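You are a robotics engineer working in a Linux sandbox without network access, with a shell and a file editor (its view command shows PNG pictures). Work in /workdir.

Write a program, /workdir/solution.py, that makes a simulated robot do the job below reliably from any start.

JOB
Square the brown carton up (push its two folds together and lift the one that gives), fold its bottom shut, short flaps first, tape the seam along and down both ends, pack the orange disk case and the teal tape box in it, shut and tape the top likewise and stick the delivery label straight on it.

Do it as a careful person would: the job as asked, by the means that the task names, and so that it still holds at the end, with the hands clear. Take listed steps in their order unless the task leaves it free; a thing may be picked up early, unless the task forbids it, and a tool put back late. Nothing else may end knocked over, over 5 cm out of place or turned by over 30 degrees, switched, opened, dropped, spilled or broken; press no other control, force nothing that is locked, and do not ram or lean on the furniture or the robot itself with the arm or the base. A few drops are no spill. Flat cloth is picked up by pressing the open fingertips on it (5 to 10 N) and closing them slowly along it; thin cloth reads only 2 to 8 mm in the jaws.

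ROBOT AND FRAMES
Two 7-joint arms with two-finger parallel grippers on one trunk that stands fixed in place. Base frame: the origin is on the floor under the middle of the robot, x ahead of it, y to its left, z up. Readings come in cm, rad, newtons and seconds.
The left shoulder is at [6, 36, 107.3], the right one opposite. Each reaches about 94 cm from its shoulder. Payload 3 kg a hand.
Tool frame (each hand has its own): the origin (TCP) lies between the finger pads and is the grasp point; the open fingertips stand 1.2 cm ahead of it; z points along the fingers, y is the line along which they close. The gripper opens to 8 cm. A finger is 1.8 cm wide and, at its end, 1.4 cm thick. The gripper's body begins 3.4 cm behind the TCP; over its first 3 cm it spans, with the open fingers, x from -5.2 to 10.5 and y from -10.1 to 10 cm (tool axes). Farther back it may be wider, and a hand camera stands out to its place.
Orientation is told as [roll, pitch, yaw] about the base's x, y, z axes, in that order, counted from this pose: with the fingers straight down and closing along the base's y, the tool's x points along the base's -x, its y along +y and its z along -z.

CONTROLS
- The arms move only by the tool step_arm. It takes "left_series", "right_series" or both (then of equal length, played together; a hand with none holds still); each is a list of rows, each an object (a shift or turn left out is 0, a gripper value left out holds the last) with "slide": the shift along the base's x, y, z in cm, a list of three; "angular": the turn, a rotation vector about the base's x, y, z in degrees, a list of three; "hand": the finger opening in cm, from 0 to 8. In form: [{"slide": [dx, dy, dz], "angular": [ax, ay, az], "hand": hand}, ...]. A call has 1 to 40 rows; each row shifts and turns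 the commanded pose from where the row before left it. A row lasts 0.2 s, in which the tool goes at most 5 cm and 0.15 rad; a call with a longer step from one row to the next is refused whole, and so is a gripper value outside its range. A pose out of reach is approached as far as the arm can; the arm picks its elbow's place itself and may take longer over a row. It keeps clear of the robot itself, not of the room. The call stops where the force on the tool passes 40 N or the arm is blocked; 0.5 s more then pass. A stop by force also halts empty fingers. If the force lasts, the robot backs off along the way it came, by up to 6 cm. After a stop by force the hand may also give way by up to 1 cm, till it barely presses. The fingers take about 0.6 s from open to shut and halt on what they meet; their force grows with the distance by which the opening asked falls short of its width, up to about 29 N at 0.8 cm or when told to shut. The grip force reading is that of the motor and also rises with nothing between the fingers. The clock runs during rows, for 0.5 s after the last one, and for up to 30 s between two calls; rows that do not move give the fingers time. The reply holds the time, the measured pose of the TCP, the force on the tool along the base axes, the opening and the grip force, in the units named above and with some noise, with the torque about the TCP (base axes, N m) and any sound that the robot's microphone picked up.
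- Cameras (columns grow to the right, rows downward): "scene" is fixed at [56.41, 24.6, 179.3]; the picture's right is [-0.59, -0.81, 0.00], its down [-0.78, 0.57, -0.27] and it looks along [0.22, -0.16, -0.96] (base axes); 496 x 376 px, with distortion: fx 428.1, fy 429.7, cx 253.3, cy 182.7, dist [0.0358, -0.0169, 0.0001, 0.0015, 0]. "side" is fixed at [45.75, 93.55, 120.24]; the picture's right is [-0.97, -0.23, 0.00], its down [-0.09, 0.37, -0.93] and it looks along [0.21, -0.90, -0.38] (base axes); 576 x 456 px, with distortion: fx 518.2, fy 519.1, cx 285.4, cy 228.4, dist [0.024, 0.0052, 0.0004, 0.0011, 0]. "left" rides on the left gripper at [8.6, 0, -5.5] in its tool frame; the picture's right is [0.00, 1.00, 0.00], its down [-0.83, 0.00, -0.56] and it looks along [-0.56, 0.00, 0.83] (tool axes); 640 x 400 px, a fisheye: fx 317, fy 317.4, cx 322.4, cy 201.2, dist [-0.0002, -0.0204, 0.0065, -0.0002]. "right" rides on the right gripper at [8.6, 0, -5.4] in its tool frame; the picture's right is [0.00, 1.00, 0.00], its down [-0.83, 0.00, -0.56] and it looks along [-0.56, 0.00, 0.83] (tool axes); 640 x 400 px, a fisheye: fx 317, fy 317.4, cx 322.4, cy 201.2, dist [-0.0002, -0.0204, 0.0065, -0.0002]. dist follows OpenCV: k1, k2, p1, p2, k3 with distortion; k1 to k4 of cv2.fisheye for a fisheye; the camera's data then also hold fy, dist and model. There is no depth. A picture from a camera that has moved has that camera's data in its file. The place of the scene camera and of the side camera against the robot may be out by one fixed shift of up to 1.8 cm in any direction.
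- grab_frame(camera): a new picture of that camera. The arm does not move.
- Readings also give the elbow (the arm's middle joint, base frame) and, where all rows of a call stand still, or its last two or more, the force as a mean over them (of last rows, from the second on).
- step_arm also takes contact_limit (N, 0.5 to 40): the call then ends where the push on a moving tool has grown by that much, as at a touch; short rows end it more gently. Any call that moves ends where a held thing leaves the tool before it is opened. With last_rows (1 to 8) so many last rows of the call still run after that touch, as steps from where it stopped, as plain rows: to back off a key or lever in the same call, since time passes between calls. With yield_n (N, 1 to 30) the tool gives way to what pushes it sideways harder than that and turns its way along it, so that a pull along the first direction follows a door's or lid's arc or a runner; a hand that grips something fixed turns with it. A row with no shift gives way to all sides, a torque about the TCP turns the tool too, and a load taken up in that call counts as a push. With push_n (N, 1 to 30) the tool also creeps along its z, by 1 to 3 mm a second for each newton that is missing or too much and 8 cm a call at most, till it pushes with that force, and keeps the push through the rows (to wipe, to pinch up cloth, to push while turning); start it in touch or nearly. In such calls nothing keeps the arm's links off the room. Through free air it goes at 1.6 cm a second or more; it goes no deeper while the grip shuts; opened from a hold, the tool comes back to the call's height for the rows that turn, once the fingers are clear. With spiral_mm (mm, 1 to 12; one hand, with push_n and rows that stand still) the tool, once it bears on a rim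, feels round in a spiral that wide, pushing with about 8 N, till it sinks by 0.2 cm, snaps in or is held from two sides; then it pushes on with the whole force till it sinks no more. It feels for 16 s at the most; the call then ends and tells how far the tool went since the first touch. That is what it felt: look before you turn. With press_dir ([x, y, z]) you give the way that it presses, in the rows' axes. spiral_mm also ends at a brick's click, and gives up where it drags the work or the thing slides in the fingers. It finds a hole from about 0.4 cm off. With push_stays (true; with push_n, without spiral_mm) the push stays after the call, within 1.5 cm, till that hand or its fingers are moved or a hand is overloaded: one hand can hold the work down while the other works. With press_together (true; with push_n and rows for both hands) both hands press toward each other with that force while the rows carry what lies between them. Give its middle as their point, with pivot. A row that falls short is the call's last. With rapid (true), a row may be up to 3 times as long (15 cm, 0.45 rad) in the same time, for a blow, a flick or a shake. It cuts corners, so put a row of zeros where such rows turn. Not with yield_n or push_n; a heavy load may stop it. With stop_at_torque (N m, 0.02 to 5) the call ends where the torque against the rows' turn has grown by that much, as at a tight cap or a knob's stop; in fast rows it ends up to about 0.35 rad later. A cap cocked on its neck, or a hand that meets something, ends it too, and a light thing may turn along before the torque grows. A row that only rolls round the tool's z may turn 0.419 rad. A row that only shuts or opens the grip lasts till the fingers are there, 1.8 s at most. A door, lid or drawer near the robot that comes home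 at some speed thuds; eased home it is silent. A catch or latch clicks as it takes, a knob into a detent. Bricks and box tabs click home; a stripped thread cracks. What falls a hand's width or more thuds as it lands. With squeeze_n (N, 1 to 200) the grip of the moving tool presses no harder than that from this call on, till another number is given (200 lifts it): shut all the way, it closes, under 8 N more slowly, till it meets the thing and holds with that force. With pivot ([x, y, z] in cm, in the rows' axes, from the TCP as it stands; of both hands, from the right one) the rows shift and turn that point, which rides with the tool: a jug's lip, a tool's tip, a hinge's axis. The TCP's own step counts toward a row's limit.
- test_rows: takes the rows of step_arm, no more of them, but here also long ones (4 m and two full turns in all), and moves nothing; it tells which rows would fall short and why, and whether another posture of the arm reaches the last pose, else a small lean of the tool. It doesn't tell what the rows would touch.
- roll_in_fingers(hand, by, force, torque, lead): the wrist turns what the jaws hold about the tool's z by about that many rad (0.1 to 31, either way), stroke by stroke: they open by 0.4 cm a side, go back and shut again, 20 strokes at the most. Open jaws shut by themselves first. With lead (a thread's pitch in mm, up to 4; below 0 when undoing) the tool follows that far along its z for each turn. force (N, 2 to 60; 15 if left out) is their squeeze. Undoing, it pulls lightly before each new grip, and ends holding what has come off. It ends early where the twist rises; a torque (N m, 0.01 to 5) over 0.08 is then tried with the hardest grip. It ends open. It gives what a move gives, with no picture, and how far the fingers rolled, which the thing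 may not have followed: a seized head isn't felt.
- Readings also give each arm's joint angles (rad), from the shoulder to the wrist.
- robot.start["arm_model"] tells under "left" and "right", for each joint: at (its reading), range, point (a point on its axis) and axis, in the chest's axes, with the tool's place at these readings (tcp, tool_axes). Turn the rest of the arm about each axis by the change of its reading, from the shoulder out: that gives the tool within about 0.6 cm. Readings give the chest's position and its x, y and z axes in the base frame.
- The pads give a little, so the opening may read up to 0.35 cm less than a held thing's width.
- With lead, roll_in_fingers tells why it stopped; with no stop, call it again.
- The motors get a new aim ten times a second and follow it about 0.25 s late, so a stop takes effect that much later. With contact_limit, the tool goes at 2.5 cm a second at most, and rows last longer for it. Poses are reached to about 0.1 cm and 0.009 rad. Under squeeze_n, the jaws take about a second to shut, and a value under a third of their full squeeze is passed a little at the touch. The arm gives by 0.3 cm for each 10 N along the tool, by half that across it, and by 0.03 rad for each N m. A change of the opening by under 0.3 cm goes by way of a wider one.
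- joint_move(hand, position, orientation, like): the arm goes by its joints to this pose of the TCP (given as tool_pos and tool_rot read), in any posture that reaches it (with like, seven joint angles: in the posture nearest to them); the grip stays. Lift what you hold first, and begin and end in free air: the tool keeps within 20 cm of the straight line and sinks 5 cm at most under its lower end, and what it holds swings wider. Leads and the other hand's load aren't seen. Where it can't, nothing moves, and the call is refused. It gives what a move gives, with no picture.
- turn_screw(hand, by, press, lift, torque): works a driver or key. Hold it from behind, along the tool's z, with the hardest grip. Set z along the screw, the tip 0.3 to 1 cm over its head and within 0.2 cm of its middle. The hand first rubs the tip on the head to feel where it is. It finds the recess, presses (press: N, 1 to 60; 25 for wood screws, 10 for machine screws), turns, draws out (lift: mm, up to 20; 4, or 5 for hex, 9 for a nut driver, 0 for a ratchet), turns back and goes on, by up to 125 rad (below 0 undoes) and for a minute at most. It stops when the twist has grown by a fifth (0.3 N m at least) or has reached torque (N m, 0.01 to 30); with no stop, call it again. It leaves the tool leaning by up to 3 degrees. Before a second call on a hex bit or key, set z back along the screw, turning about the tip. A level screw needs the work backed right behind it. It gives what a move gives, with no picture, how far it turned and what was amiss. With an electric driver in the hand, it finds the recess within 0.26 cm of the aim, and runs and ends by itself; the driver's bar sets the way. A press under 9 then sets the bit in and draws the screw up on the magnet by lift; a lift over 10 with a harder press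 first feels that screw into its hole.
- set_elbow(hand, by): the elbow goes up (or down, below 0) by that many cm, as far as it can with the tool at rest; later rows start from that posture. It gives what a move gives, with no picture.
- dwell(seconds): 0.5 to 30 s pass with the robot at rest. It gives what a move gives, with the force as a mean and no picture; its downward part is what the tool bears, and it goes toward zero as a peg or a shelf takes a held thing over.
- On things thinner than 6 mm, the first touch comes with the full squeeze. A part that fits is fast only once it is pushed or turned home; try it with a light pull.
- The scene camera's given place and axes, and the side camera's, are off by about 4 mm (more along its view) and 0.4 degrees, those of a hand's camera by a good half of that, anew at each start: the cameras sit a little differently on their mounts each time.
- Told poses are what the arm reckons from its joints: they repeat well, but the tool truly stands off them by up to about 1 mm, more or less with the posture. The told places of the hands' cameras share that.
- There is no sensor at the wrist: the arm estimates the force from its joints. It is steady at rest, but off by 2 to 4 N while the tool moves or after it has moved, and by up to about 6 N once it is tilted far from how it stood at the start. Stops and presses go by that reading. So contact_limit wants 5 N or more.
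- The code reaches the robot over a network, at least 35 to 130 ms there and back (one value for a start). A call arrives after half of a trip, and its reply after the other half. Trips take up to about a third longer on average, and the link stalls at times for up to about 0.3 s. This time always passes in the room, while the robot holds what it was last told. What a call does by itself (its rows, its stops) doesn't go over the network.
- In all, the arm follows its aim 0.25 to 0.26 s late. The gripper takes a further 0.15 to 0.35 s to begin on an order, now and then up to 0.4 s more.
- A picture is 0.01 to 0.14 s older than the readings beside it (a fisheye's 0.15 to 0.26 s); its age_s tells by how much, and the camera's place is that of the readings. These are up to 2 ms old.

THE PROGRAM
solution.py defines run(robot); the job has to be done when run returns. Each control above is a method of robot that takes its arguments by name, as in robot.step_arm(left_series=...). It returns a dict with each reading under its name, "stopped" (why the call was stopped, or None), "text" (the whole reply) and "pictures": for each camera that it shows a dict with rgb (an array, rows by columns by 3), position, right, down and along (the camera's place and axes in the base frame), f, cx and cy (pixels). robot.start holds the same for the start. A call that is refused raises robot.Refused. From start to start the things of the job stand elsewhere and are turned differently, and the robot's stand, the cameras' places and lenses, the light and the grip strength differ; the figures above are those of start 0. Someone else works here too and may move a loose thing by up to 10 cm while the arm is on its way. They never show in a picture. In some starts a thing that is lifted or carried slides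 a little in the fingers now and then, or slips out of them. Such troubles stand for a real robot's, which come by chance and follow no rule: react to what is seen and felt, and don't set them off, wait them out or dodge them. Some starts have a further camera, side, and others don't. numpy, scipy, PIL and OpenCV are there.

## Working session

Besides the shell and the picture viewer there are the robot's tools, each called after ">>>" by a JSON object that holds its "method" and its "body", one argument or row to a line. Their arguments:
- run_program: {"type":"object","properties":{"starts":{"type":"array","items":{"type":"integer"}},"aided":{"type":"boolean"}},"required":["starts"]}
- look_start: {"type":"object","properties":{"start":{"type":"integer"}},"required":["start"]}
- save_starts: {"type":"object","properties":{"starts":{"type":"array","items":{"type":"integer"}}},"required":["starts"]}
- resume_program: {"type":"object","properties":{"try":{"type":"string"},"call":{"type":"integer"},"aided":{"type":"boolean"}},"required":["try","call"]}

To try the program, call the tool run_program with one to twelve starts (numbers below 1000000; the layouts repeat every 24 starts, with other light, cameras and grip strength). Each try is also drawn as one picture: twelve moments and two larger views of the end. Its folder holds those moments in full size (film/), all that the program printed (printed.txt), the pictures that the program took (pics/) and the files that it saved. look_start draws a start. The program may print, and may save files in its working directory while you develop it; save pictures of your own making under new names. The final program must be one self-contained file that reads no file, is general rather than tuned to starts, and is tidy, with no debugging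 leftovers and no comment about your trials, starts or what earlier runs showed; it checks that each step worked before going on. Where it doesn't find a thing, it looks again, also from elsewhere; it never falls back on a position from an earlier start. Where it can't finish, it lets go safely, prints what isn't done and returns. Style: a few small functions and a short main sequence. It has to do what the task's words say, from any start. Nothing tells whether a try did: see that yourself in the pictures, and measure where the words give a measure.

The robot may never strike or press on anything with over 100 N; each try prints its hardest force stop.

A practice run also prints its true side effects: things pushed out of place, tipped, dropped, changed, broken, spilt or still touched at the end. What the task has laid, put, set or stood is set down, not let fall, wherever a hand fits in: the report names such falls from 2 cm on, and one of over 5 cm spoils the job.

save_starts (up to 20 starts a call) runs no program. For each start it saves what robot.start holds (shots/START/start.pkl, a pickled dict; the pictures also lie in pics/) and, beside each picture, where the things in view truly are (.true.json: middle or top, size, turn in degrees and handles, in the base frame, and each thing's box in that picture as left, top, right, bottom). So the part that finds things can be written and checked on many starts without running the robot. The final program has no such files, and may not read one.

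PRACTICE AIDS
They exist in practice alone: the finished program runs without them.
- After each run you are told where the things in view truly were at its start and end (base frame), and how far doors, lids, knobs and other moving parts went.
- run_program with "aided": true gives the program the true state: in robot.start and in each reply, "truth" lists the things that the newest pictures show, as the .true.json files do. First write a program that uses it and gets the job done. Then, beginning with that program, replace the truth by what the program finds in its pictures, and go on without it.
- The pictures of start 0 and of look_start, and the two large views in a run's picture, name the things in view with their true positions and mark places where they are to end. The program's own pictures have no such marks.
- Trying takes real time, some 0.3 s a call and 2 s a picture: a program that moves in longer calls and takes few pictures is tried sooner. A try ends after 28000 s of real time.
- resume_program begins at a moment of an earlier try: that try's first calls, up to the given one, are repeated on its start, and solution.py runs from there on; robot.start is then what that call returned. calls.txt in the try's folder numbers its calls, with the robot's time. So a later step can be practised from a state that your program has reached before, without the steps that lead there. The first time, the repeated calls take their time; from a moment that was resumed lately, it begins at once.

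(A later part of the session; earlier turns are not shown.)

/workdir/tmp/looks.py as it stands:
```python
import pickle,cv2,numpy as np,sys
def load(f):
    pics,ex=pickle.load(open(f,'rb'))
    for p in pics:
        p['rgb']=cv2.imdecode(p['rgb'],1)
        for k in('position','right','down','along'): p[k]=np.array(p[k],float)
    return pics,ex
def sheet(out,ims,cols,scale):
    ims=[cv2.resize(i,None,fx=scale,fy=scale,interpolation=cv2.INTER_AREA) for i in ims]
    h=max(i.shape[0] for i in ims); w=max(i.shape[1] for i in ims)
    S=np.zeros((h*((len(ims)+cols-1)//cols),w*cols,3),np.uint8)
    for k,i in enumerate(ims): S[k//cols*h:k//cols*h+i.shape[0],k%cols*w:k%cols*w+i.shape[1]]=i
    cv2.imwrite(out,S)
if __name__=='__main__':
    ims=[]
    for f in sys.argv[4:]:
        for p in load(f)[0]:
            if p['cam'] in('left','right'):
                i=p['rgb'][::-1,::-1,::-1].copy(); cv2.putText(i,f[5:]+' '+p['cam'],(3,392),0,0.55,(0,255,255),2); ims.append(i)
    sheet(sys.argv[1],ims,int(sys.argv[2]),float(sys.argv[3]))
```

```bash
cd /workdir; for s in 0 11 18; do echo == $s; grep -v "^      [A-Z]" runs/041_start$s/looks.txt | sed -E 's/ z [0-9.]+ th [0-9.]+//; s/Kb=90 fb=90 //; s/ [lr]b=[0-9]+//g' | cut -c1-90 | awk '{printf "%s | ",$0} NR%2==0{print ""}'; echo; done; grep -E "peel_label|stick_label" runs/041_start11/moves.txt | head -12 | sed -E 's/\| r p[^o]*o[0-9.]+ g[0-9]+//' | cut -c1-150;  grep -E "peel_label|stick_label" runs/041_start0/moves.txt | head -12 | sed -E 's/\| r p[^o]*o[0-9.]+ g[0-9]+//' | cut -c1-150; python3 tmp/looks.py tmp/o.png 2 1 $(ls runs/041_start0/look*STUCK* runs/041_start18/look*STUCK* runs/041_start11/look*STUCK*)
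```

```text
== 0
1 #4 FLAT 68.9 3.9 -35 s0.39 e -0.0 0.1 -0 z 0.65 th nan  | 2 #11 GUN 75.7 -28.2 6 s0.46 e -0.1 -0.6 -1 z 2.9 | 
3 #15 TAPE_BOX 72.5 38.4 31 s0.70 e -0.2 -0.1 -0 z 1.2 | 4 #25 TAPE_BOX 59.9 56.0 88 s0.74 e -0.2 -0.1 -0 z 1.2 | 
5 #29 CASE 58.0 30.2 -86 s0.43 e -0.1 0.1 -1 z 1.7 | 6 #38 CASE 59.7 45.3 91 s0.40 e -0.2 0.2 0 z 1.7 | 
7 #43 FLAT 69.0 3.9 -35 s0.37 e 0.1 0.2 -0  | 8 #54 FLAT 64.7 7.2 -1 s0.37 e -0.2 0.3 -0  | 
9 #66 TUBE 65.0 14.7 -1 s0.55 e -0.0 -0.0 -0  | 10 #76 STOOD 64.9 2.2 -90 s0.75 e -0.1 -0.0 -0  | 
11 #85 BOTTOM_HALF 64.9 2.0 -90 s0.69 e -0.2 -0.0 0 | 12 #98 BOTTOM_HALF 65.3 2.2 -1 s0.63 e 0.0 0.0 -0 | 
13 #107 BOTTOM_AJAR 65.3 2.1 -1 s0.61 e -0.0 0.0 -0 Kb=42 fb=42 | 14 #114 GUN 75.7 -28.3 7 s0.48 e -0.1 -0.6 -0 z 2.9 | 
15 #117 GUN 75.7 -28.0 7 s0.66 e -0.1 -0.4 -0 z 2.9 | 16 #151 BOTTOM_SHUT 65.4 2.1 1 s0.58 e -0.1 -0.1 0 | 
   tail 1 True |    tail -1 True | 
17 #171 OPEN 65.0 2.0 -1 s0.63 e 0.0 -0.2 -1 | 18 #182 SPREAD 65.2 1.9 -2 s0.63 e -0.0 -0.3 -0 Kt=-49 ft=-49 lt=-21 rt=-23 | 
19 #186 CASE 59.7 45.3 91 s0.42 e -0.2 0.1 -0 z 1.7 | 20 #189 CASE 59.5 45.0 91 s0.63 e -0.4 -0.2 0 z 1.7 | 
21 #201 SPREAD 65.1 2.1 -2 s0.65 e -0.1 -0.1 -1 Kt=-49 ft=-49 lt=-21 rt=-23 | 22 #205 IN 65.0 2.6 0 s0.36 e -0.1 -0.2 1 z 2.1 | 
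23 #209 TAPE_BOX 59.9 56.0 88 s0.74 e -0.2 -0.1 -0 z 1.2 | 24 #212 TAPE_BOX 60.0 56.5 88 s0.77 e -0.1 0.4 -0 z 1.2 | 
25 #224 SPREAD 65.1 2.1 -2 s0.67 e -0.1 -0.1 -0 Kt=-49 ft=-49 lt=-21 rt=-23 | 26 #228 IN 64.9 3.0 -3 s0.64 e -0.2 -0.0 -1 z 5.0 | 
27 #237 TOP_HALF 64.9 2.1 -1 s0.62 e -0.2 -0.0 1 Kt=-49 ft=-42 lt=98 rt=99 | 28 #246 TOP_AJAR 64.9 2.0 -1 s0.61 e -0.1 -0.1 0 Kt=36 ft=36 lt=98 rt=99 | 
29 #253 GUN 76.0 -28.3 7 s0.47 e -0.1 -0.6 -0 z 2.9 | 30 #256 GUN 76.1 -28.0 7 s0.68 e 0.0 -0.3 -0 z 2.9 | 
31 #290 TOP_SHUT 65.8 2.1 1 s0.44 e -0.2 -0.2 1 Kt=90 ft=90 lt=98 rt=99 |    tail 1 True | 
   tail -1 True | 32 #304 LABEL 89.3 28.2 -12 s0.63 e -0.2 0.0 1 z 7.5 | 
33 #345 TOP_SHUT 66.4 2.2 -0 s0.53 e -0.2 -0.1 0 Kt=90 ft=90 lt=98 rt=99 | 34 #349 STUCK_LABEL 66.0 5.8 -0 s0.35 e -0.2 0.1 -0 z 10.0 | 

== 11
1 #4 FLAT 68.0 -24.0 9 s0.34 e -0.3 0.4 -0  | 2 #11 GUN 72.7 -52.5 2 s0.68 e -0.0 -0.4 0 z 2.9 | 
3 #15 CASE 62.8 19.9 4 s0.60 e 0.0 0.1 0 z 1.7 | 4 #25 CASE 59.6 31.6 92 s0.51 e -0.1 0.1 0 z 1.7 | 
5 #29 TAPE_BOX 60.9 3.1 -40 s0.71 e -0.1 -0.0 -1 z 1.2 | 6 #39 TAPE_BOX 59.9 21.0 92 s0.76 e -0.1 0.0 0 z 1.2 | 
7 #44 FLAT 68.2 -23.9 9 s0.40 e -0.1 0.5 0  | 8 #54 FLAT 63.4 -17.5 0 s0.34 e -0.1 0.5 0  | 
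9 #66 TUBE 63.5 -9.5 0 s0.60 e 0.0 0.2 0  | 10 #76 STOOD 62.9 -9.9 -89 s0.73 e -0.0 -0.0 -0  | 
11 #85 BOTTOM_HALF 62.8 -10.7 -90 s0.71 e -0.1 0.1 -0 | 12 #98 BOTTOM_HALF 63.2 -9.8 0 s0.64 e 0.0 0.0 -0 | 
13 #107 BOTTOM_AJAR 63.1 -9.9 0 s0.64 e 0.1 0.1 -0 Kb=42 fb=42 | 14 #114 GUN 72.7 -52.5 2 s0.69 e -0.0 -0.4 0 z 2.9 | 
15 #117 GUN 72.8 -52.5 2 s0.69 e 0.0 -0.4 -0 z 2.9 | 16 #151 BOTTOM_SHUT 63.7 -9.6 3 s0.65 e -0.1 0.1 -0 | 
   tail 1 True |    tail -1 True | 
17 #171 OPEN 62.5 -9.8 -1 s0.70 e -0.1 0.0 0 | 18 #182 SPREAD 62.7 -9.6 -2 s0.65 e -0.0 0.1 -0 Kt=-49 ft=-49 lt=-22 rt=-24 | 
19 #186 CASE 59.6 31.6 92 s0.57 e -0.1 0.1 0 z 1.7 | 20 #189 CASE 59.6 31.5 92 s0.69 e -0.1 0.0 0 z 1.7 | 
21 #201 SPREAD 62.7 -9.7 -2 s0.66 e -0.0 0.0 -0 Kt=-49 ft=-49 lt=-22 rt=-24 | 22 #205 IN 62.6 -8.6 -1 s0.25 e -0.1 0.2 1 z 2.3 | 
23 #209 TAPE_BOX 60.0 21.0 92 s0.76 e -0.0 0.0 0 z 1.2 | 24 #212 TAPE_BOX 60.1 21.0 92 s0.80 e 0.1 -0.0 0 z 1.2 | 
25 #224 SPREAD 62.8 -9.6 -2 s0.67 e 0.1 0.1 -0 Kt=-49 ft=-49 lt=-22 rt=-24 | 26 #228 IN 62.6 -8.7 -2 s0.52 e -0.1 0.0 -0 z 5.2 | 
27 #237 TOP_HALF 62.6 -9.8 -1 s0.63 e -0.0 0.0 0 Kt=-49 ft=-44 lt=100 rt=99 | 28 #246 TOP_AJAR 62.5 -9.6 -1 s0.59 e -0.0 0.1 -0 Kt=35 ft=36 lt=99 rt=98 | 
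29 #253 GUN 72.9 -52.5 3 s0.68 e 0.0 -0.3 -0 z 2.9 | 30 #256 GUN 72.9 -52.5 2 s0.69 e 0.0 -0.3 -1 z 2.9 | 
31 #289 TOP_SHUT 62.4 -9.6 -1 s0.53 e -0.3 0.1 -1 Kt=90 ft=90 lt=99 rt=98 |    tail 1 True | 
   tail -1 True | 32 #303 LABEL 82.0 13.2 26 s0.61 e -0.2 0.0 -0 z 7.5 | 
33 #344 TOP_SHUT 62.3 -9.6 -0 s0.50 e -0.2 -0.0 0 Kt=90 ft=90 lt=99 rt=98 | 34 #348 STUCK_LABEL 57.3 -5.7 -4 s0.20 e 4.3 -10.5 -40 z 32.1 | 

== 18
1 #4 FLAT 67.2 -16.1 10 s0.37 e -0.1 0.4 -0  | 2 #11 GUN 83.1 -43.5 2 s0.64 e -0.0 -0.5 1 z 2.9 | 
3 #15 TAPE_BOX 67.9 22.8 11 s0.71 e -0.1 0.0 -3 z 1.2 | 4 #25 TAPE_BOX 65.7 41.3 93 s0.71 e 0.6 0.8 0 z 1.2 | 
5 #29 CASE 74.1 8.8 -64 s0.57 e -0.1 -0.1 0 z 1.7 | 6 #39 CASE 65.0 30.3 91 s0.42 e 0.1 0.2 1 z 1.7 | 
7 #44 FLAT 67.2 -16.3 10 s0.39 e -0.0 0.2 0  | 8 #54 FLAT 66.8 -8.4 -0 s0.39 e -0.0 0.2 0  | 
9 #66 TUBE 67.1 -0.7 -1 s0.55 e 0.1 0.1 -0  | 10 #76 STOOD 67.0 -4.1 -90 s0.74 e 0.1 0.1 -0  | 
11 #85 BOTTOM_HALF 64.1 -2.1 -83 s0.68 e 0.0 -0.0 0 | 12 #98 BOTTOM_HALF 67.1 -4.4 -5 s0.64 e 0.1 -0.1 1 | 
13 #107 BOTTOM_AJAR 67.1 -4.4 -4 s0.64 e 0.1 -0.1 1 Kb=42 fb=42 | 14 #114 GUN 83.1 -43.5 2 s0.64 e -0.0 -0.5 1 z 2.9 | 
15 #117 GUN 83.1 -43.4 1 s0.65 e -0.0 -0.3 0 z 2.9 | 16 #151 BOTTOM_SHUT 67.8 -4.3 -1 s0.62 e -0.1 -0.1 -0 | 
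   tail 1 True |    tail -1 True | 
17 #171 OPEN 66.9 -4.2 -6 s0.71 e -0.1 -0.0 0 | 18 #182 SPREAD 67.1 -4.2 -7 s0.65 e 0.1 0.0 -0 Kt=-49 ft=-48 lt=-22 rt=-22 | 
19 #186 CASE 64.9 30.3 91 s0.42 e 0.0 0.2 1 z 1.7 | 20 #189 CASE 64.8 30.3 89 s0.59 e -0.1 0.2 -1 z 1.7 | 
21 #201 SPREAD 67.1 -4.2 -7 s0.65 e 0.1 0.0 -0 Kt=-49 ft=-48 lt=-22 rt=-22 | 22 #205 IN 67.1 -1.9 -8 s0.20 e -0.1 1.2 -1 z 2.3 | 
23 #209 TAPE_BOX 65.8 41.3 93 s0.70 e 0.7 0.8 0 z 1.2 | 24 #212 TAPE_BOX 65.2 40.5 93 s0.79 e 0.1 -0.0 0 z 1.2 | 
25 #224 SPREAD 67.1 -4.3 -6 s0.65 e 0.1 -0.0 -0 Kt=-49 ft=-48 lt=-22 rt=-22 | 26 #228 IN 67.3 -2.5 -8 s0.44 e -0.0 -0.0 -1 z 5.2 | 
27 #237 TOP_HALF 66.9 -4.3 -5 s0.62 e 0.1 -0.1 1 Kt=-48 ft=-45 lt=100 rt=98 | 28 #246 TOP_AJAR 66.9 -4.3 -4 s0.62 e 0.0 -0.1 1 Kt=36 ft=36 lt=100 rt=97 | 
29 #253 GUN 83.4 -43.5 2 s0.64 e 0.1 -0.4 0 z 2.9 | 30 #256 GUN 83.4 -43.4 2 s0.65 e 0.0 -0.4 -0 z 2.9 | 
31 #289 TOP_SHUT 67.3 -4.3 -3 s0.54 e -0.1 -0.1 0 Kt=90 ft=90 lt=100 rt=97 |    tail 1 True | 
   tail -1 True | 32 #303 LABEL 91.3 7.6 14 s0.63 e -0.1 0.0 0 z 7.5 | 
33 #308 TOP_SHUT 67.3 -4.2 -4 s0.54 e -0.1 -0.0 -0 Kt=90 ft=90 lt=100 rt=97 | 34 #318 TOP_SHUT 67.2 -10.5 0 s0.54 e -0.1 -0.0 -0 Kt=90 ft=90 lt=100 rt=97 | 
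35 #322 LABEL 91.3 7.6 14 s0.62 e -0.1 0.0 0 z 7.5 | 36 #363 TOP_SHUT 68.1 -10.6 -0 s0.57 e -0.1 -0.2 0 Kt=90 ft=90 lt=100 rt=97 | 
37 #367 STUCK_LABEL 68.2 -7.0 -0 s0.38 e 0.1 -0.0 -0 z 10.0 | 
#305 peel_label:699 t704.3 | l p[74.41 9.52 84.39] F[-1.0 0.5 -0.7] o4.51 g0   
#306 peel_label:700 t705.9 | l p[78.19 11.35 84.42] F[-4.1 -0.6 -1.7] o4.51 g0   
#307 peel_label:701 t707.3 | l p[78.23 11.36 84.42] F[-2.0 0.6 -1.6] o0.53 g30   
#308 peel_label:702 t711.4 | l p[77.08 10.84 92.32] F[-1.2 0.4 -2.4] o0.53 g30   
#309 peel_label:703 t712.6 | l p[72.62 8.8 99.26] F[-1.5 0.8 -1.6] o0.53 g30   
#310 stick_label:715 t714.8 | l p[57.94 -5.98 94.86] F[-1.9 0.4 -1.1] o0.53 g30   
#311 stick_label:716 t718.6 | l p[57.96 -5.94 87.0] F[-1.0 -0.7 0.5] o0.55 g30   
#312 stick_label:717 t723.0 | l p[55.64 -5.99 88.23] F[-0.3 -0.3 -0.9] o2.86 g0   
#313 stick_label:718 t727.0 | l p[62.37 -6.12 94.18] F[-1.1 0.2 1.2] o3.97 g0   
#314 stick_label:721 t728.9 | l p[67.12 -6.12 86.81] F[-1.5 -0.2 5.2] o4.12 g5   
#315 stick_label:722 t731.5 | l p[67.09 -6.09 87.17] F[0.7 0.8 0.7] o4.03 g2   
#316 stick_label:721 t732.5 | l p[65.19 -6.15 86.78] F[-0.7 -0.2 3.8] o4.03 g2   
#306 peel_label:699 t665.7 | l p[80.95 30.14 84.39] F[-1.6 -3.7 0.2] o4.48 g0   
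#307 peel_label:700 t667.3 | l p[85.08 29.23 84.5] F[-2.7 -0.8 -1.8] o4.52 g1   
#308 peel_label:701 t669.6 | l p[85.5 29.14 84.87] F[9.3 -6.1 7.6] o0.08 g29   
#309 peel_label:702 t674.3 | l p[83.93 29.43 92.33] F[-1.3 -2.8 -1.2] o0.04 g28   
#310 peel_label:703 t675.5 | l p[79.07 30.52 99.17] F[2.2 -2.5 -1.7] o0.04 g28   
#311 stick_label:715 t678.0 | l p[61.34 5.73 94.83] F[1.2 -1.9 -1.0] o0.04 g28   
#312 stick_label:716 t681.8 | l p[61.31 5.67 87.64] F[-2.6 -1.1 15.0] o0.04 g28   
#313 stick_label:717 t686.1 | l p[59.0 5.71 88.21] F[1.9 -3.2 -1.7] o2.96 g0   
#314 stick_label:718 t690.1 | l p[65.78 5.88 94.16] F[-0.6 -1.2 1.7] o3.99 g0   
#315 stick_label:721 t691.9 | l p[70.53 5.94 86.63] F[0.6 -3.0 0.9] o3.99 g0   
#316 stick_label:722 t694.4 | l p[70.47 5.93 87.19] F[1.6 0.0 0.8] o3.99 g0   
#317 stick_label:721 t695.4 | l p[68.61 5.9 86.65] F[-1.2 0.7 1.3] o3.99 g0   
```

View /workdir/tmp/o.png

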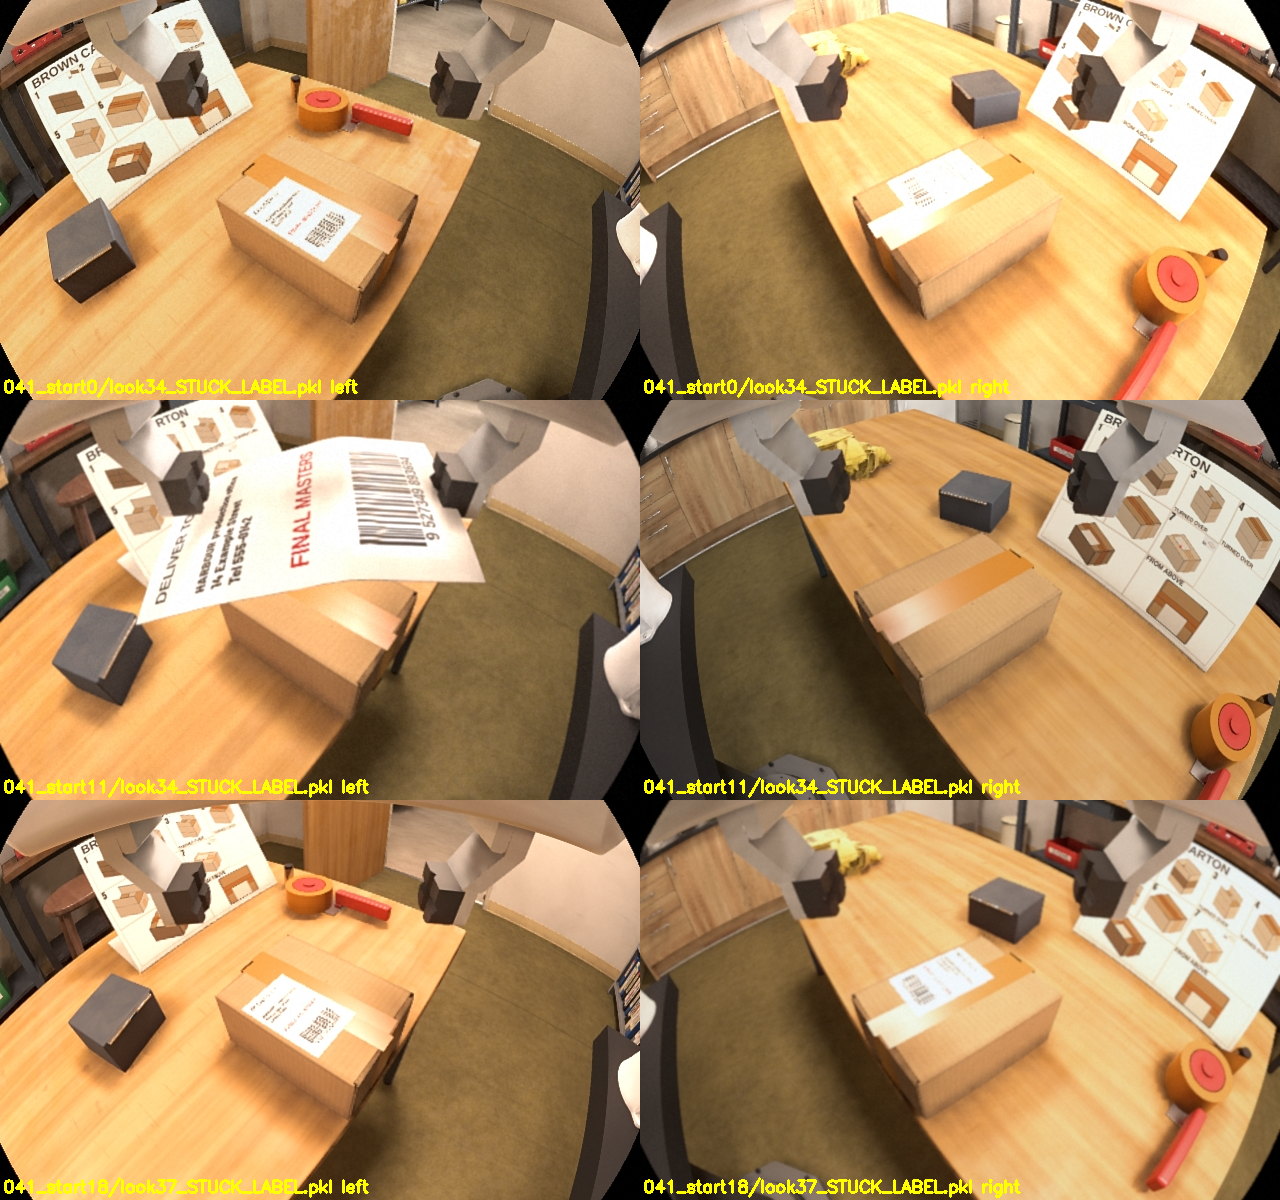

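```bash
cd /workdir && ls && wc -l src/*.py && cat src/a_base.py
```

```text
build.sh
dev
ex
pics
runs
shots
solution.py
src
start0
tmp
vis
  179 src/a_base.py
  260 src/b_see.py
  285 src/c_steps.py
  176 src/d_main.py
  102 src/z_dev.py
 1002 total
"""Make up, tape, pack and label a carton with two arms.

Lengths are in cm and angles in degrees. A side is +1 (left) or -1 (right).
"""
from contextlib import suppress
from dataclasses import dataclass

import cv2
import numpy as np
from scipy.ndimage import maximum_filter
from scipy.spatial.transform import Rotation

LEFT, RIGHT = 1, -1
NAMES = {LEFT: "left", RIGHT: "right"}
X, Y, Z = np.eye(3)
TABLE = 75.0
DOWN = np.diag([-1.0, 1.0, -1.0])

# Points of the shut fingertips in the tool frame: the middle and the two edges.
TIP, TIP_CAMERA_SIDE, TIP_FAR_SIDE = np.array([[0, 0, 1.2], [0.9, 0, 1.2], [-0.9, 0, 1.2]])


class Failed(Exception):
    """A step did not do what it should."""


# ---------------------------------------------------------------- geometry

def vec(*values):
    return np.array(values, float)


def sin(angle):
    return np.sin(np.radians(angle))


def cos(angle):
    return np.cos(np.radians(angle))


def rot(axis, angle):
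    return Rotation.from_rotvec(axis * np.radians(angle)).as_matrix()


def wrap(angle, period):
    return (angle + period / 2) % period - period / 2


def hand(twist=0, left=0, ahead=0):
    """Fingers down, twisted about the vertical, then swung to point to the left and ahead."""
    return rot(Y, -ahead) @ rot(X, left) @ rot(Z, twist) @ DOWN


@dataclass
class Place:
    """A spot on the table with a turn about the vertical."""
    x: float
    y: float
    yaw: float = 0.0

    def point(self, offset):
        return vec(self.x, self.y, TABLE) + rot(Z, self.yaw) @ offset

    def pose(self, offset, axes, opening=None, tip=np.zeros(3)):
        """The waypoint that puts the tool's point `tip` at `offset`, all told in this place's frame."""
        return self.point(offset - axes @ tip), rot(Z, self.yaw) @ axes, opening

    def near(self, other, shift, turn):
        return np.hypot(self.x - other.x, self.y - other.y) < shift and abs(self.yaw - other.yaw) < turn

    def toward(self, other, share):
        return Place(*((1 - share) * a + share * b for a, b in zip(vars(self).values(), vars(other).values())))


def swing_twist(side, axes):
    """An orientation as three angles (rad) that can be blended without winding the wrist past its stop."""
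    normal = np.cross(-Z, axes[:, 2])
    swing = normal * np.arctan2(np.linalg.norm(normal), -axes[2, 2]) / max(np.linalg.norm(normal), 1e-12)
    rest = Rotation.from_rotvec(-swing).as_matrix() @ axes @ DOWN
    middle = np.radians(-40 * side)
    return vec(*swing[:2], wrap(np.arctan2(rest[1, 0], rest[0, 0]) - middle, 2 * np.pi) + middle)


def blend(side, start, end, count):
    """`count` even steps from one waypoint to the next."""
    a, b = swing_twist(side, start[1]), swing_twist(side, end[1])
    for share in np.arange(1, count + 1) / count:
        angles = a + (b - a) * share
        turn = Rotation.from_rotvec(angles * [1, 1, 0]) * Rotation.from_rotvec(angles * Z)
        yield start[0] + (end[0] - start[0]) * share, turn.as_matrix() @ DOWN, end[2]


def row(start, end):
    turn = Rotation.from_matrix(end[1] @ start[1].T).as_rotvec(degrees=True)
    grip = {} if end[2] is None else {"hand": float(end[2])}
    return {"slide": (end[0] - start[0]).tolist(), "angular": turn.tolist(), **grip}


# ---------------------------------------------------------------- motion

class Arms:
    """Moves the hands through waypoints: (position, axes, opening or None)."""

    def __init__(self, robot):
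        self.robot, self.readings, self.heard = robot, robot.start, ""
        self.aim = {side: self.measured(side) for side in NAMES}
        self.taken_at = {}

    def read(self, side, name):
        return np.array(self.readings[f"{NAMES[side]}_{name}"], float)

    def measured(self, side):
        axes = Rotation.from_euler("xyz", self.read(side, "tool_rot")).as_matrix() @ DOWN
        return self.read(side, "tool_pos"), axes, None

    def call(self, name, **arguments):
        reply = getattr(self.robot, name)(**arguments)
        self.readings = {**self.readings, **reply}
        self.heard += f" {reply.get('heard') or ''}"
        return reply

    def shifted(self, side, shift, opening=None):
        return self.aim[side][0] + shift, self.aim[side][1], opening

    def follow(self, ways, step=4.0, turn=7.0, **options):
        """Play {side: waypoints} in rows of at most `step` and `turn`; tell whether a touch ended it."""
        paths = {side: [self.aim[side]] for side in ways}
        for ends in zip(*ways.values()):
            count = 1
            for side, end in zip(ways, ends):
                probe = [paths[side][-1], *blend(side, paths[side][-1], end, 6)]
                for piece in map(row, probe, probe[1:]):
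                    size = max(np.linalg.norm(piece["slide"]) / step, np.linalg.norm(piece["angular"]) / turn)
                    count = max(count, int(np.ceil(6 * size - 1e-3)))
            for side, end in zip(ways, ends):
                paths[side] += blend(side, paths[side][-1], end, count)
        for first in range(0, len(paths[side]) - 1, 40):
            parts = {side: path[first:first + 41] for side, path in paths.items()}
            series = {f"{NAMES[side]}_series": list(map(row, part, part[1:])) for side, part in parts.items()}
            stopped = self.call("step_arm", **series, **options)["stopped"]
            astray = any(np.linalg.norm(self.measured(side)[0] - part[-1][0]) > 2 for side, part in parts.items())
            self.aim.update({side: part[-1] for side, part in parts.items()})
            if stopped or astray:
                self.aim = {side: self.measured(side) for side in NAMES}
            if stopped and "contact_limit" in options:
                return True
            if stopped or astray:
                raise Failed(stopped or "a hand fell short of its pose")
        return False

    def move(self, side, *waypoints, **options):
        return self.follow({side: waypoints}, **options)

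    def both(self, pose, *steps, **options):
        """Move both hands through pose(side, *step)."""
        return self.follow({side: [pose(side, *step) for step in steps] for side in NAMES}, **options)

    def settle(self, *sides):
        """Let hands that touch nothing come to rest, and reckon on from where they are."""
        self.call("dwell", seconds=0.5)
        self.aim.update({side: self.measured(side) for side in sides})

    def grip(self, side, force):
        """Shut the fingers, and tell the width of what they hold."""
        self.taken_at[side] = self.aim[side]
        self.move(side, self.shifted(side, 0, 0), squeeze_n=force)
        return self.read(side, "opening")

    def release(self, side, opening):
        self.taken_at.pop(side, None)
        self.move(side, self.shifted(side, 0, opening))

    def holds(self, side):
        return side in self.taken_at and self.read(side, "opening") > 0.15


def make_room(arms, side, place):
    """Take one hand aside so that the other can work at the place."""
    arms.move(side, Place(52, side * max(30, side * place.y + 32)).pose(Z * 34, hand()))
```

```bash
cd /workdir && cat src/b_see.py
```

```text
# ---------------------------------------------------------------- what things look like

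# How the logarithms of red, green and blue change across an edge, going into a thing.
PLAIN, BRIGHT, CARD, ORANGE, TEAL, RED = vec((0, 0, 0), (1, 1, 1), (-8, -4, 12), (8, -8, 0), (-4, 2, 2), (3, -6, 3))


def face(corners, outline, ridge=None, spacing=1.5):
    """Probes along the edges of a face (corners anticlockwise), or along a thin line (two corners).

    An edge has the contrast `ridge` where the next face is in view too, and `outline` where it is not.
    """
    corners, solid = vec(*corners), len(corners) > 2
    normal = np.cross(corners[1] - corners[0], corners[2] - corners[1]) if solid else Z
    probes = []
    for a, b in zip(corners, np.roll(corners, -1, 0)):
        count = int(np.ceil(np.linalg.norm(b - a) / spacing))
        probes += [(a + (b - a) * (k + 0.5) / count, b - a, normal, outline, outline if ridge is None else ridge,
                    [solid] * 3) for k in range(count)]
    return probes


def rectangle(x, y, z):
    """Corners of a level rectangle; x and y are each a range or a half width."""
    (x0, x1), (y0, y1) = (span if np.ndim(span) else (-span, span) for span in (x, y))
    return [(x0, y0, z), (x1, y0, z), (x1, y1, z), (x0, y1, z)]


def block(x, y, bottom, top, outline, ridge=PLAIN, spacing=1.5):
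    low, high = rectangle(x, y, bottom), rectangle(x, y, top)
    walls = (face([low[k - 1], low[k], high[k], high[k - 1]], outline, PLAIN, spacing) for k in range(4))
    return sum(walls, face(high, outline, ridge, spacing))


def flat_carton():
    probes = face([(-12.3, -18, 1.1), (12.3, -18, 1.1), (12.3, 3, 1.1), (12.1, 17.9, 0.55), (-12.1, 17.9, 0.55),
                   (-12.3, 3, 1.1)], CARD)
    for end in (1, -1):
        probes += face([(5 * end, 2.7, 1.05), (12 * end, 2.7, 1.05)], -3 * BRIGHT, spacing=1)
        probes += face([(4.8 * end, 2, 1.1), (4.8 * end, -17, 1.1)], -6 * BRIGHT, spacing=3)
        probes += face([(4.4 * end, 4, 1), (4.4 * end, 17, 0.6)], -6 * BRIGHT, spacing=3)
    return probes


def carton_faces(top, short, long, skew):
    """The walls and upper flaps of a standing carton that is `top` high when shut, the flaps folded by these angles."""
    faces = [rectangle(10.6, 2.4, top)] if long == 90 else []
    for turn in (0, 90, 180, 270):
        away, half, hinge, angle = (10.8, 7.75, top - 0.6, short) if turn % 180 else (7.8, 10.6, top - 0.2, long)
        profile = [(away, 0), *[(away, hinge)] * (angle != 0), (away - 7.6 * sin(angle), hinge + 7.6 * cos(angle))]
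        faces += [vec((-half, *a), (half, *a), (half, *b), (-half, *b)) @ rot(Z, turn) for a, b in zip(profile, profile[1:])]
    return vec(*faces) @ vec(X, Y + X * sin(skew), Z)


@dataclass(eq=False)
class Thing:
    """A thing is seen where its probes score at least `least`. One with `faces` may hide parts of itself."""
    name: str
    height: float
    least: float
    probes: list
    faces: np.ndarray = None


def carton(top, short, long, skew=0, lying=False):
    faces = carton_faces(top, short, long, skew)
    if lying:
        faces = (faces - 12.4 * Z) @ vec(Y, Z, X) + 7.85 * Z
    return Thing("carton", top, 0.42, sum((face(corners, PLAIN) for corners in faces), []), faces)


def packed(item, floor):
    """The item as it lies inside the carton."""
    return Thing(item.name, item.height + floor, 0.15, [(point + floor * Z, *rest) for point, *rest in item.probes])


FLAT = Thing("carton", 1.1, 0.17, flat_carton())
TUBE, STOOD = carton(17.4, 0, 0, lying=True), carton(17.4, 0, 0)
BOTTOM_HALF, BOTTOM_AJAR, BOTTOM_SHUT = (carton(17.4, 97, long, 2.6) for long in (0, 42, 90))
OPEN, SPREAD = carton(10, 0, 0, -2.6), carton(10, -23, -49, -2.6)
TOP_HALF, TOP_AJAR, TOP_SHUT = (carton(10, 97, long, -2.6) for long in (-49, 40, 90))
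CASE = Thing("orange disk case", 3.4, 0.27,
             block(2.75, 5.25, 0, 3.4, ORANGE, BRIGHT) + face(rectangle(2.35, 2.6, 3.4), (-3, 0, 3), spacing=1))
TAPE_BOX = Thing("teal tape box", 2.4, 0.27,
                 block(2.8, 4, 0, 2.4, TEAL, BRIGHT) + face(rectangle(2.4, 2, 2.4), (4, 0, 0), spacing=1))
LABEL = Thing("delivery label", 7.5, 0.25,
              block((-3.3, 8.3), 6, 0, 7.4, (-3, -3, 3), spacing=3) + face(rectangle(5.7, 3.8, 7.5), BRIGHT, spacing=1))
GUN = Thing("tape gun", 5.8, 0.3, block((-10.6, 2.3), 1.1, 1.6, 4.2, RED)
            + face([(8.3 + 3.8 * cos(a), 2.6 + 3.8 * sin(a), 5.5) for a in range(0, 360, 20)], RED))
STUCK_LABEL = Thing("label on the carton", 10, 0.15, face(rectangle(5.7, 3.8, 10), BRIGHT, spacing=1))
FINGER_PADS = Thing("finger pads", 0, 0.3, [
    probe for y in (4, -5) for probe in
    face([(0.83, y, -0.63), (0.83, y + 1, -0.63), (0.83, y + 1, 0.97), (0.83, y, 0.97)], -BRIGHT, spacing=0.25)])


# ---------------------------------------------------------------- seeing

def lattice(*axes):
    return np.stack(np.meshgrid(*axes, indexing="ij"), -1)


def dot(a, b):
    return np.einsum("...k,...k->...", a, b)


class Picture:
    """A hand camera's picture. The open fingers in it tell how the camera sits on its mount."""

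    def __init__(self, arms, side):
        self.data = arms.call("grab_frame", camera=NAMES[side])["pictures"][NAMES[side]]
        self.position = vec(*self.data["position"])
        self.axes = vec(self.data["right"], self.data["down"], self.data["along"])
        self.logs = cv2.GaussianBlur(np.log(self.data["rgb"].astype("f") + 20), (0, 0), 0.7)
        tcp, axes, _ = arms.measured(side)
        seen = tcp
        for step, reach in ((0.15, 0.2), (0.04, 0.1), (0.015, 0.06)):
            origins = seen + step * lattice(*[range(-5, 6)] * 3).reshape(-1, 3)
            scores = agreement([self], FINGER_PADS, origins, axes, reach)
            seen = origins[np.argmax(scores)]
        if scores.max() > FINGER_PADS.least:
            self.position += tcp - seen

    def colours(self, rays):
        """The logarithms of the colours seen along rays that are told in the camera's axes."""
        x, y, z = np.moveaxis(rays, -1, 0)
        radius = np.hypot(x, y) + 1e-6
        angle = np.arctan2(radius, z)
        scale = angle * np.polyval(np.float32([*self.data["dist"][::-1], 1]), angle * angle) / radius
        column, line = self.data["cx"] + self.data["f"] * x * scale, self.data["cy"] + self.data["fy"] * y * scale
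        return cv2.remap(self.logs, column.astype("f"), line.astype("f"), cv2.INTER_LINEAR, None, cv2.BORDER_REPLICATE)


def hidden(points, faces, eye):
    """Which of the points lie behind one of the faces."""
    spans = np.broadcast_arrays(faces[:, 1] - faces[:, 0], faces[:, 3] - faces[:, 0], (eye - points)[:, None])
    u, v, depth = np.moveaxis(dot(np.linalg.inv(np.stack(spans, -1)), (eye - faces[:, 0])[:, None]), -1, 0)
    return ((abs(u - 0.5) < 0.5) & (abs(v - 0.5) < 0.5) & (depth < 0.992)).any(1)


def agreement(pictures, thing, origins, axes, reach):
    """How well (up to 1) the pictures show the thing's edges, to within `reach`, for each origin."""
    total = count = 0
    for picture in pictures:
        probes = np.float32(thing.probes)[::2 if reach >= 1 else 1]
        if thing.faces is not None:
            probes = probes[~hidden(probes[:, 0], thing.faces, (picture.position - origins.mean(0)) @ axes)]
        point, along, normal, outline, ridge, solid = np.moveaxis(probes, 1, 0)
        turn = (picture.axes @ axes).T.astype("f")
        rays = ((origins - picture.position) @ picture.axes.T).astype("f")[:, None] + point @ turn
        across = np.cross(along @ turn, rays)
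        across *= reach / np.sqrt(dot(across, across))[..., None]
        step = picture.colours(rays + across * solid) - picture.colours(rays - across)
        if thing.faces is not None:
            value, count = 6 * np.sqrt(dot(step, step)), count + len(probes)
        else:
            on_outline = dot(rays, np.cross(normal, along) @ turn) < 0
            contrast = np.where(on_outline[..., None], outline, ridge) * (dot(rays, normal @ turn) < 0)[..., None]
            value, count = dot(step, contrast), count + contrast.any(2).sum(1)
        total += (value / (1 + abs(value))).sum(1)
    return total / count


def best_places(pictures, thing, middle, spans, steps, reach):
    """The best few (score, place) on a grid of x, y and yaw."""
    xs, ys, yaws = (value + step * np.arange(-round(span / step), round(span / step) + 1)
                    for value, span, step in zip(vars(middle).values(), spans, steps))
    origins = lattice(xs, ys, TABLE).reshape(-1, 3)
    scores = vec(*[agreement(pictures, thing, origins, rot(Z, yaw), reach) for yaw in yaws])
    scores = scores.reshape(len(yaws), len(xs), len(ys))
    peaks = sorted(np.argwhere(scores == maximum_filter(scores, 3)), key=lambda peak: -scores[tuple(peak)])
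    return [(scores[k, i, j], Place(xs[i], ys[j], yaws[k])) for k, i, j in peaks[:5]]


def match(pictures, thing, guess, spans):
    """The (score, thing, place) that fits the pictures best within `spans` of x, y and yaw from the guess."""
    unit, found = vec(1, 1, 60 / max(np.hypot(*probe[0][:2]) for probe in thing.probes)), []
    for _, place in best_places(pictures, thing, guess, spans, 1.2 * unit, 1):
        for step, count, reach in ((0.4, 4, 0.5), (0.17, 2, 0.3), (0.06, 2, 0.25)):
            score, place = best_places(pictures, thing, place, count * step * unit, step * unit, reach)[0]
        found.append((score, thing, place))
    return best(found)


def best(matches):
    return max(matches, key=lambda result: result[0])


def table_edge(picture):
    """The x at which the dark floor gives way to the bright table."""
    xs = np.arange(44, 64, 0.2)
    points = lattice(xs, np.arange(40), TABLE)[:, :, 0]
    red = np.median(picture.colours((points - picture.position) @ picture.axes.T)[..., 0], 1)
    return xs[2 + np.argmax(red[4:] - red[:-4])]


def take_pictures(arms, spot, *views):
    """Look at a spot with one hand or both; a view is (side, twist, height)."""
    ways = {}
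    for side, twist, height in views:
        pose = Place(spot.x, spot.y, twist).pose(vec(3 - 0.6 * height, 0, height), hand(0, 0, 8), 8)
        ways[side] = [arms.shifted(side, Z * np.clip(pose[0][2] - arms.aim[side][0][2], 0, 8)), pose]
    arms.follow(ways)
    arms.settle(*ways)
    return [Picture(arms, side) for side in ways]


def look(arms, thing, spot):
    if thing.name == "carton":
        return take_pictures(arms, spot, (LEFT, -54, 34), (RIGHT, 54, 34))
    make_room(arms, LEFT if thing is GUN else RIGHT, spot)
    if thing is GUN:
        spot = Place(*spot.point(vec(4, 1, 0))[:2])
        return take_pictures(arms, spot, (RIGHT, 50, 24)) + take_pictures(arms, spot, (RIGHT, 0, 20))
    return take_pictures(arms, spot, (LEFT, -20, 28) if thing is LABEL else (LEFT, 0, 22))


def tape_runs_down(arms, box, top, side):
    """Whether tape shows down the near end (to the left hand) or the far end (to the right hand)."""
    def pose(height):
        if side == LEFT:
            return box.pose(vec(-15, 0, top + height), hand(), 8)
        return box.pose(vec(12, -4, top + height), hand(150, 0, 20), 8)

    make_room(arms, -side, box)
    arms.move(side, pose(14), pose(5))
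    arms.settle(side)
    picture = Picture(arms, side)
    arms.move(side, pose(14))
    wall = lattice(-10.85 * side, np.arange(-6, 6.1, 0.5), top - np.arange(1, 3.3, 0.2))[0]
    colours = picture.colours((wall @ rot(Z, box.yaw).T + box.point(0 * Z) - picture.position) @ picture.axes.T)
    hue = colours[..., 0] - colours[..., 2]
    return min(abs(np.median(hue[9:16], 0) - np.median(hue[[0, 1, 2, -3, -2, -1]], 0))) > 0.1


def overview(arms, aside=0):
    """Pictures of the whole table from both hands."""
    arms.follow({side: [Place(46, 27 * side - 4 + aside).pose(Z * 38, hand(0, 0, 8), 8)] for side in NAMES})
    arms.settle(*NAMES)
    return [Picture(arms, side) for side in NAMES]


def search(pictures, thing):
    return match(pictures, thing, Place(75, -2), (25, 64, 60 if thing in (FLAT, GUN, LABEL) else 90))


def find(arms, *guesses):
    """Tell which of the (thing, place) guesses is true, and just where. If none is, search the table anew."""
    for aside in (0, -12, 12, 0, 0):
        pictures = look(arms, *guesses[0])
        matches = [match(pictures, *guess, (12, 12, 45)) for guess in guesses]
        score, thing, place = matches[0] if matches[0][0] > best(matches)[0] - 0.04 else best(matches)
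        if score < thing.least:
            pictures = overview(arms, aside)
            guesses = [best(search(pictures, thing) for thing, _ in guesses)[1:], *guesses[1:]]
        elif not place.near(guesses[0][1], 6, 360):
            guesses = [(thing, place)]
        else:
            return thing, place
    raise Failed(f"the {thing.name} is not to be seen")
```

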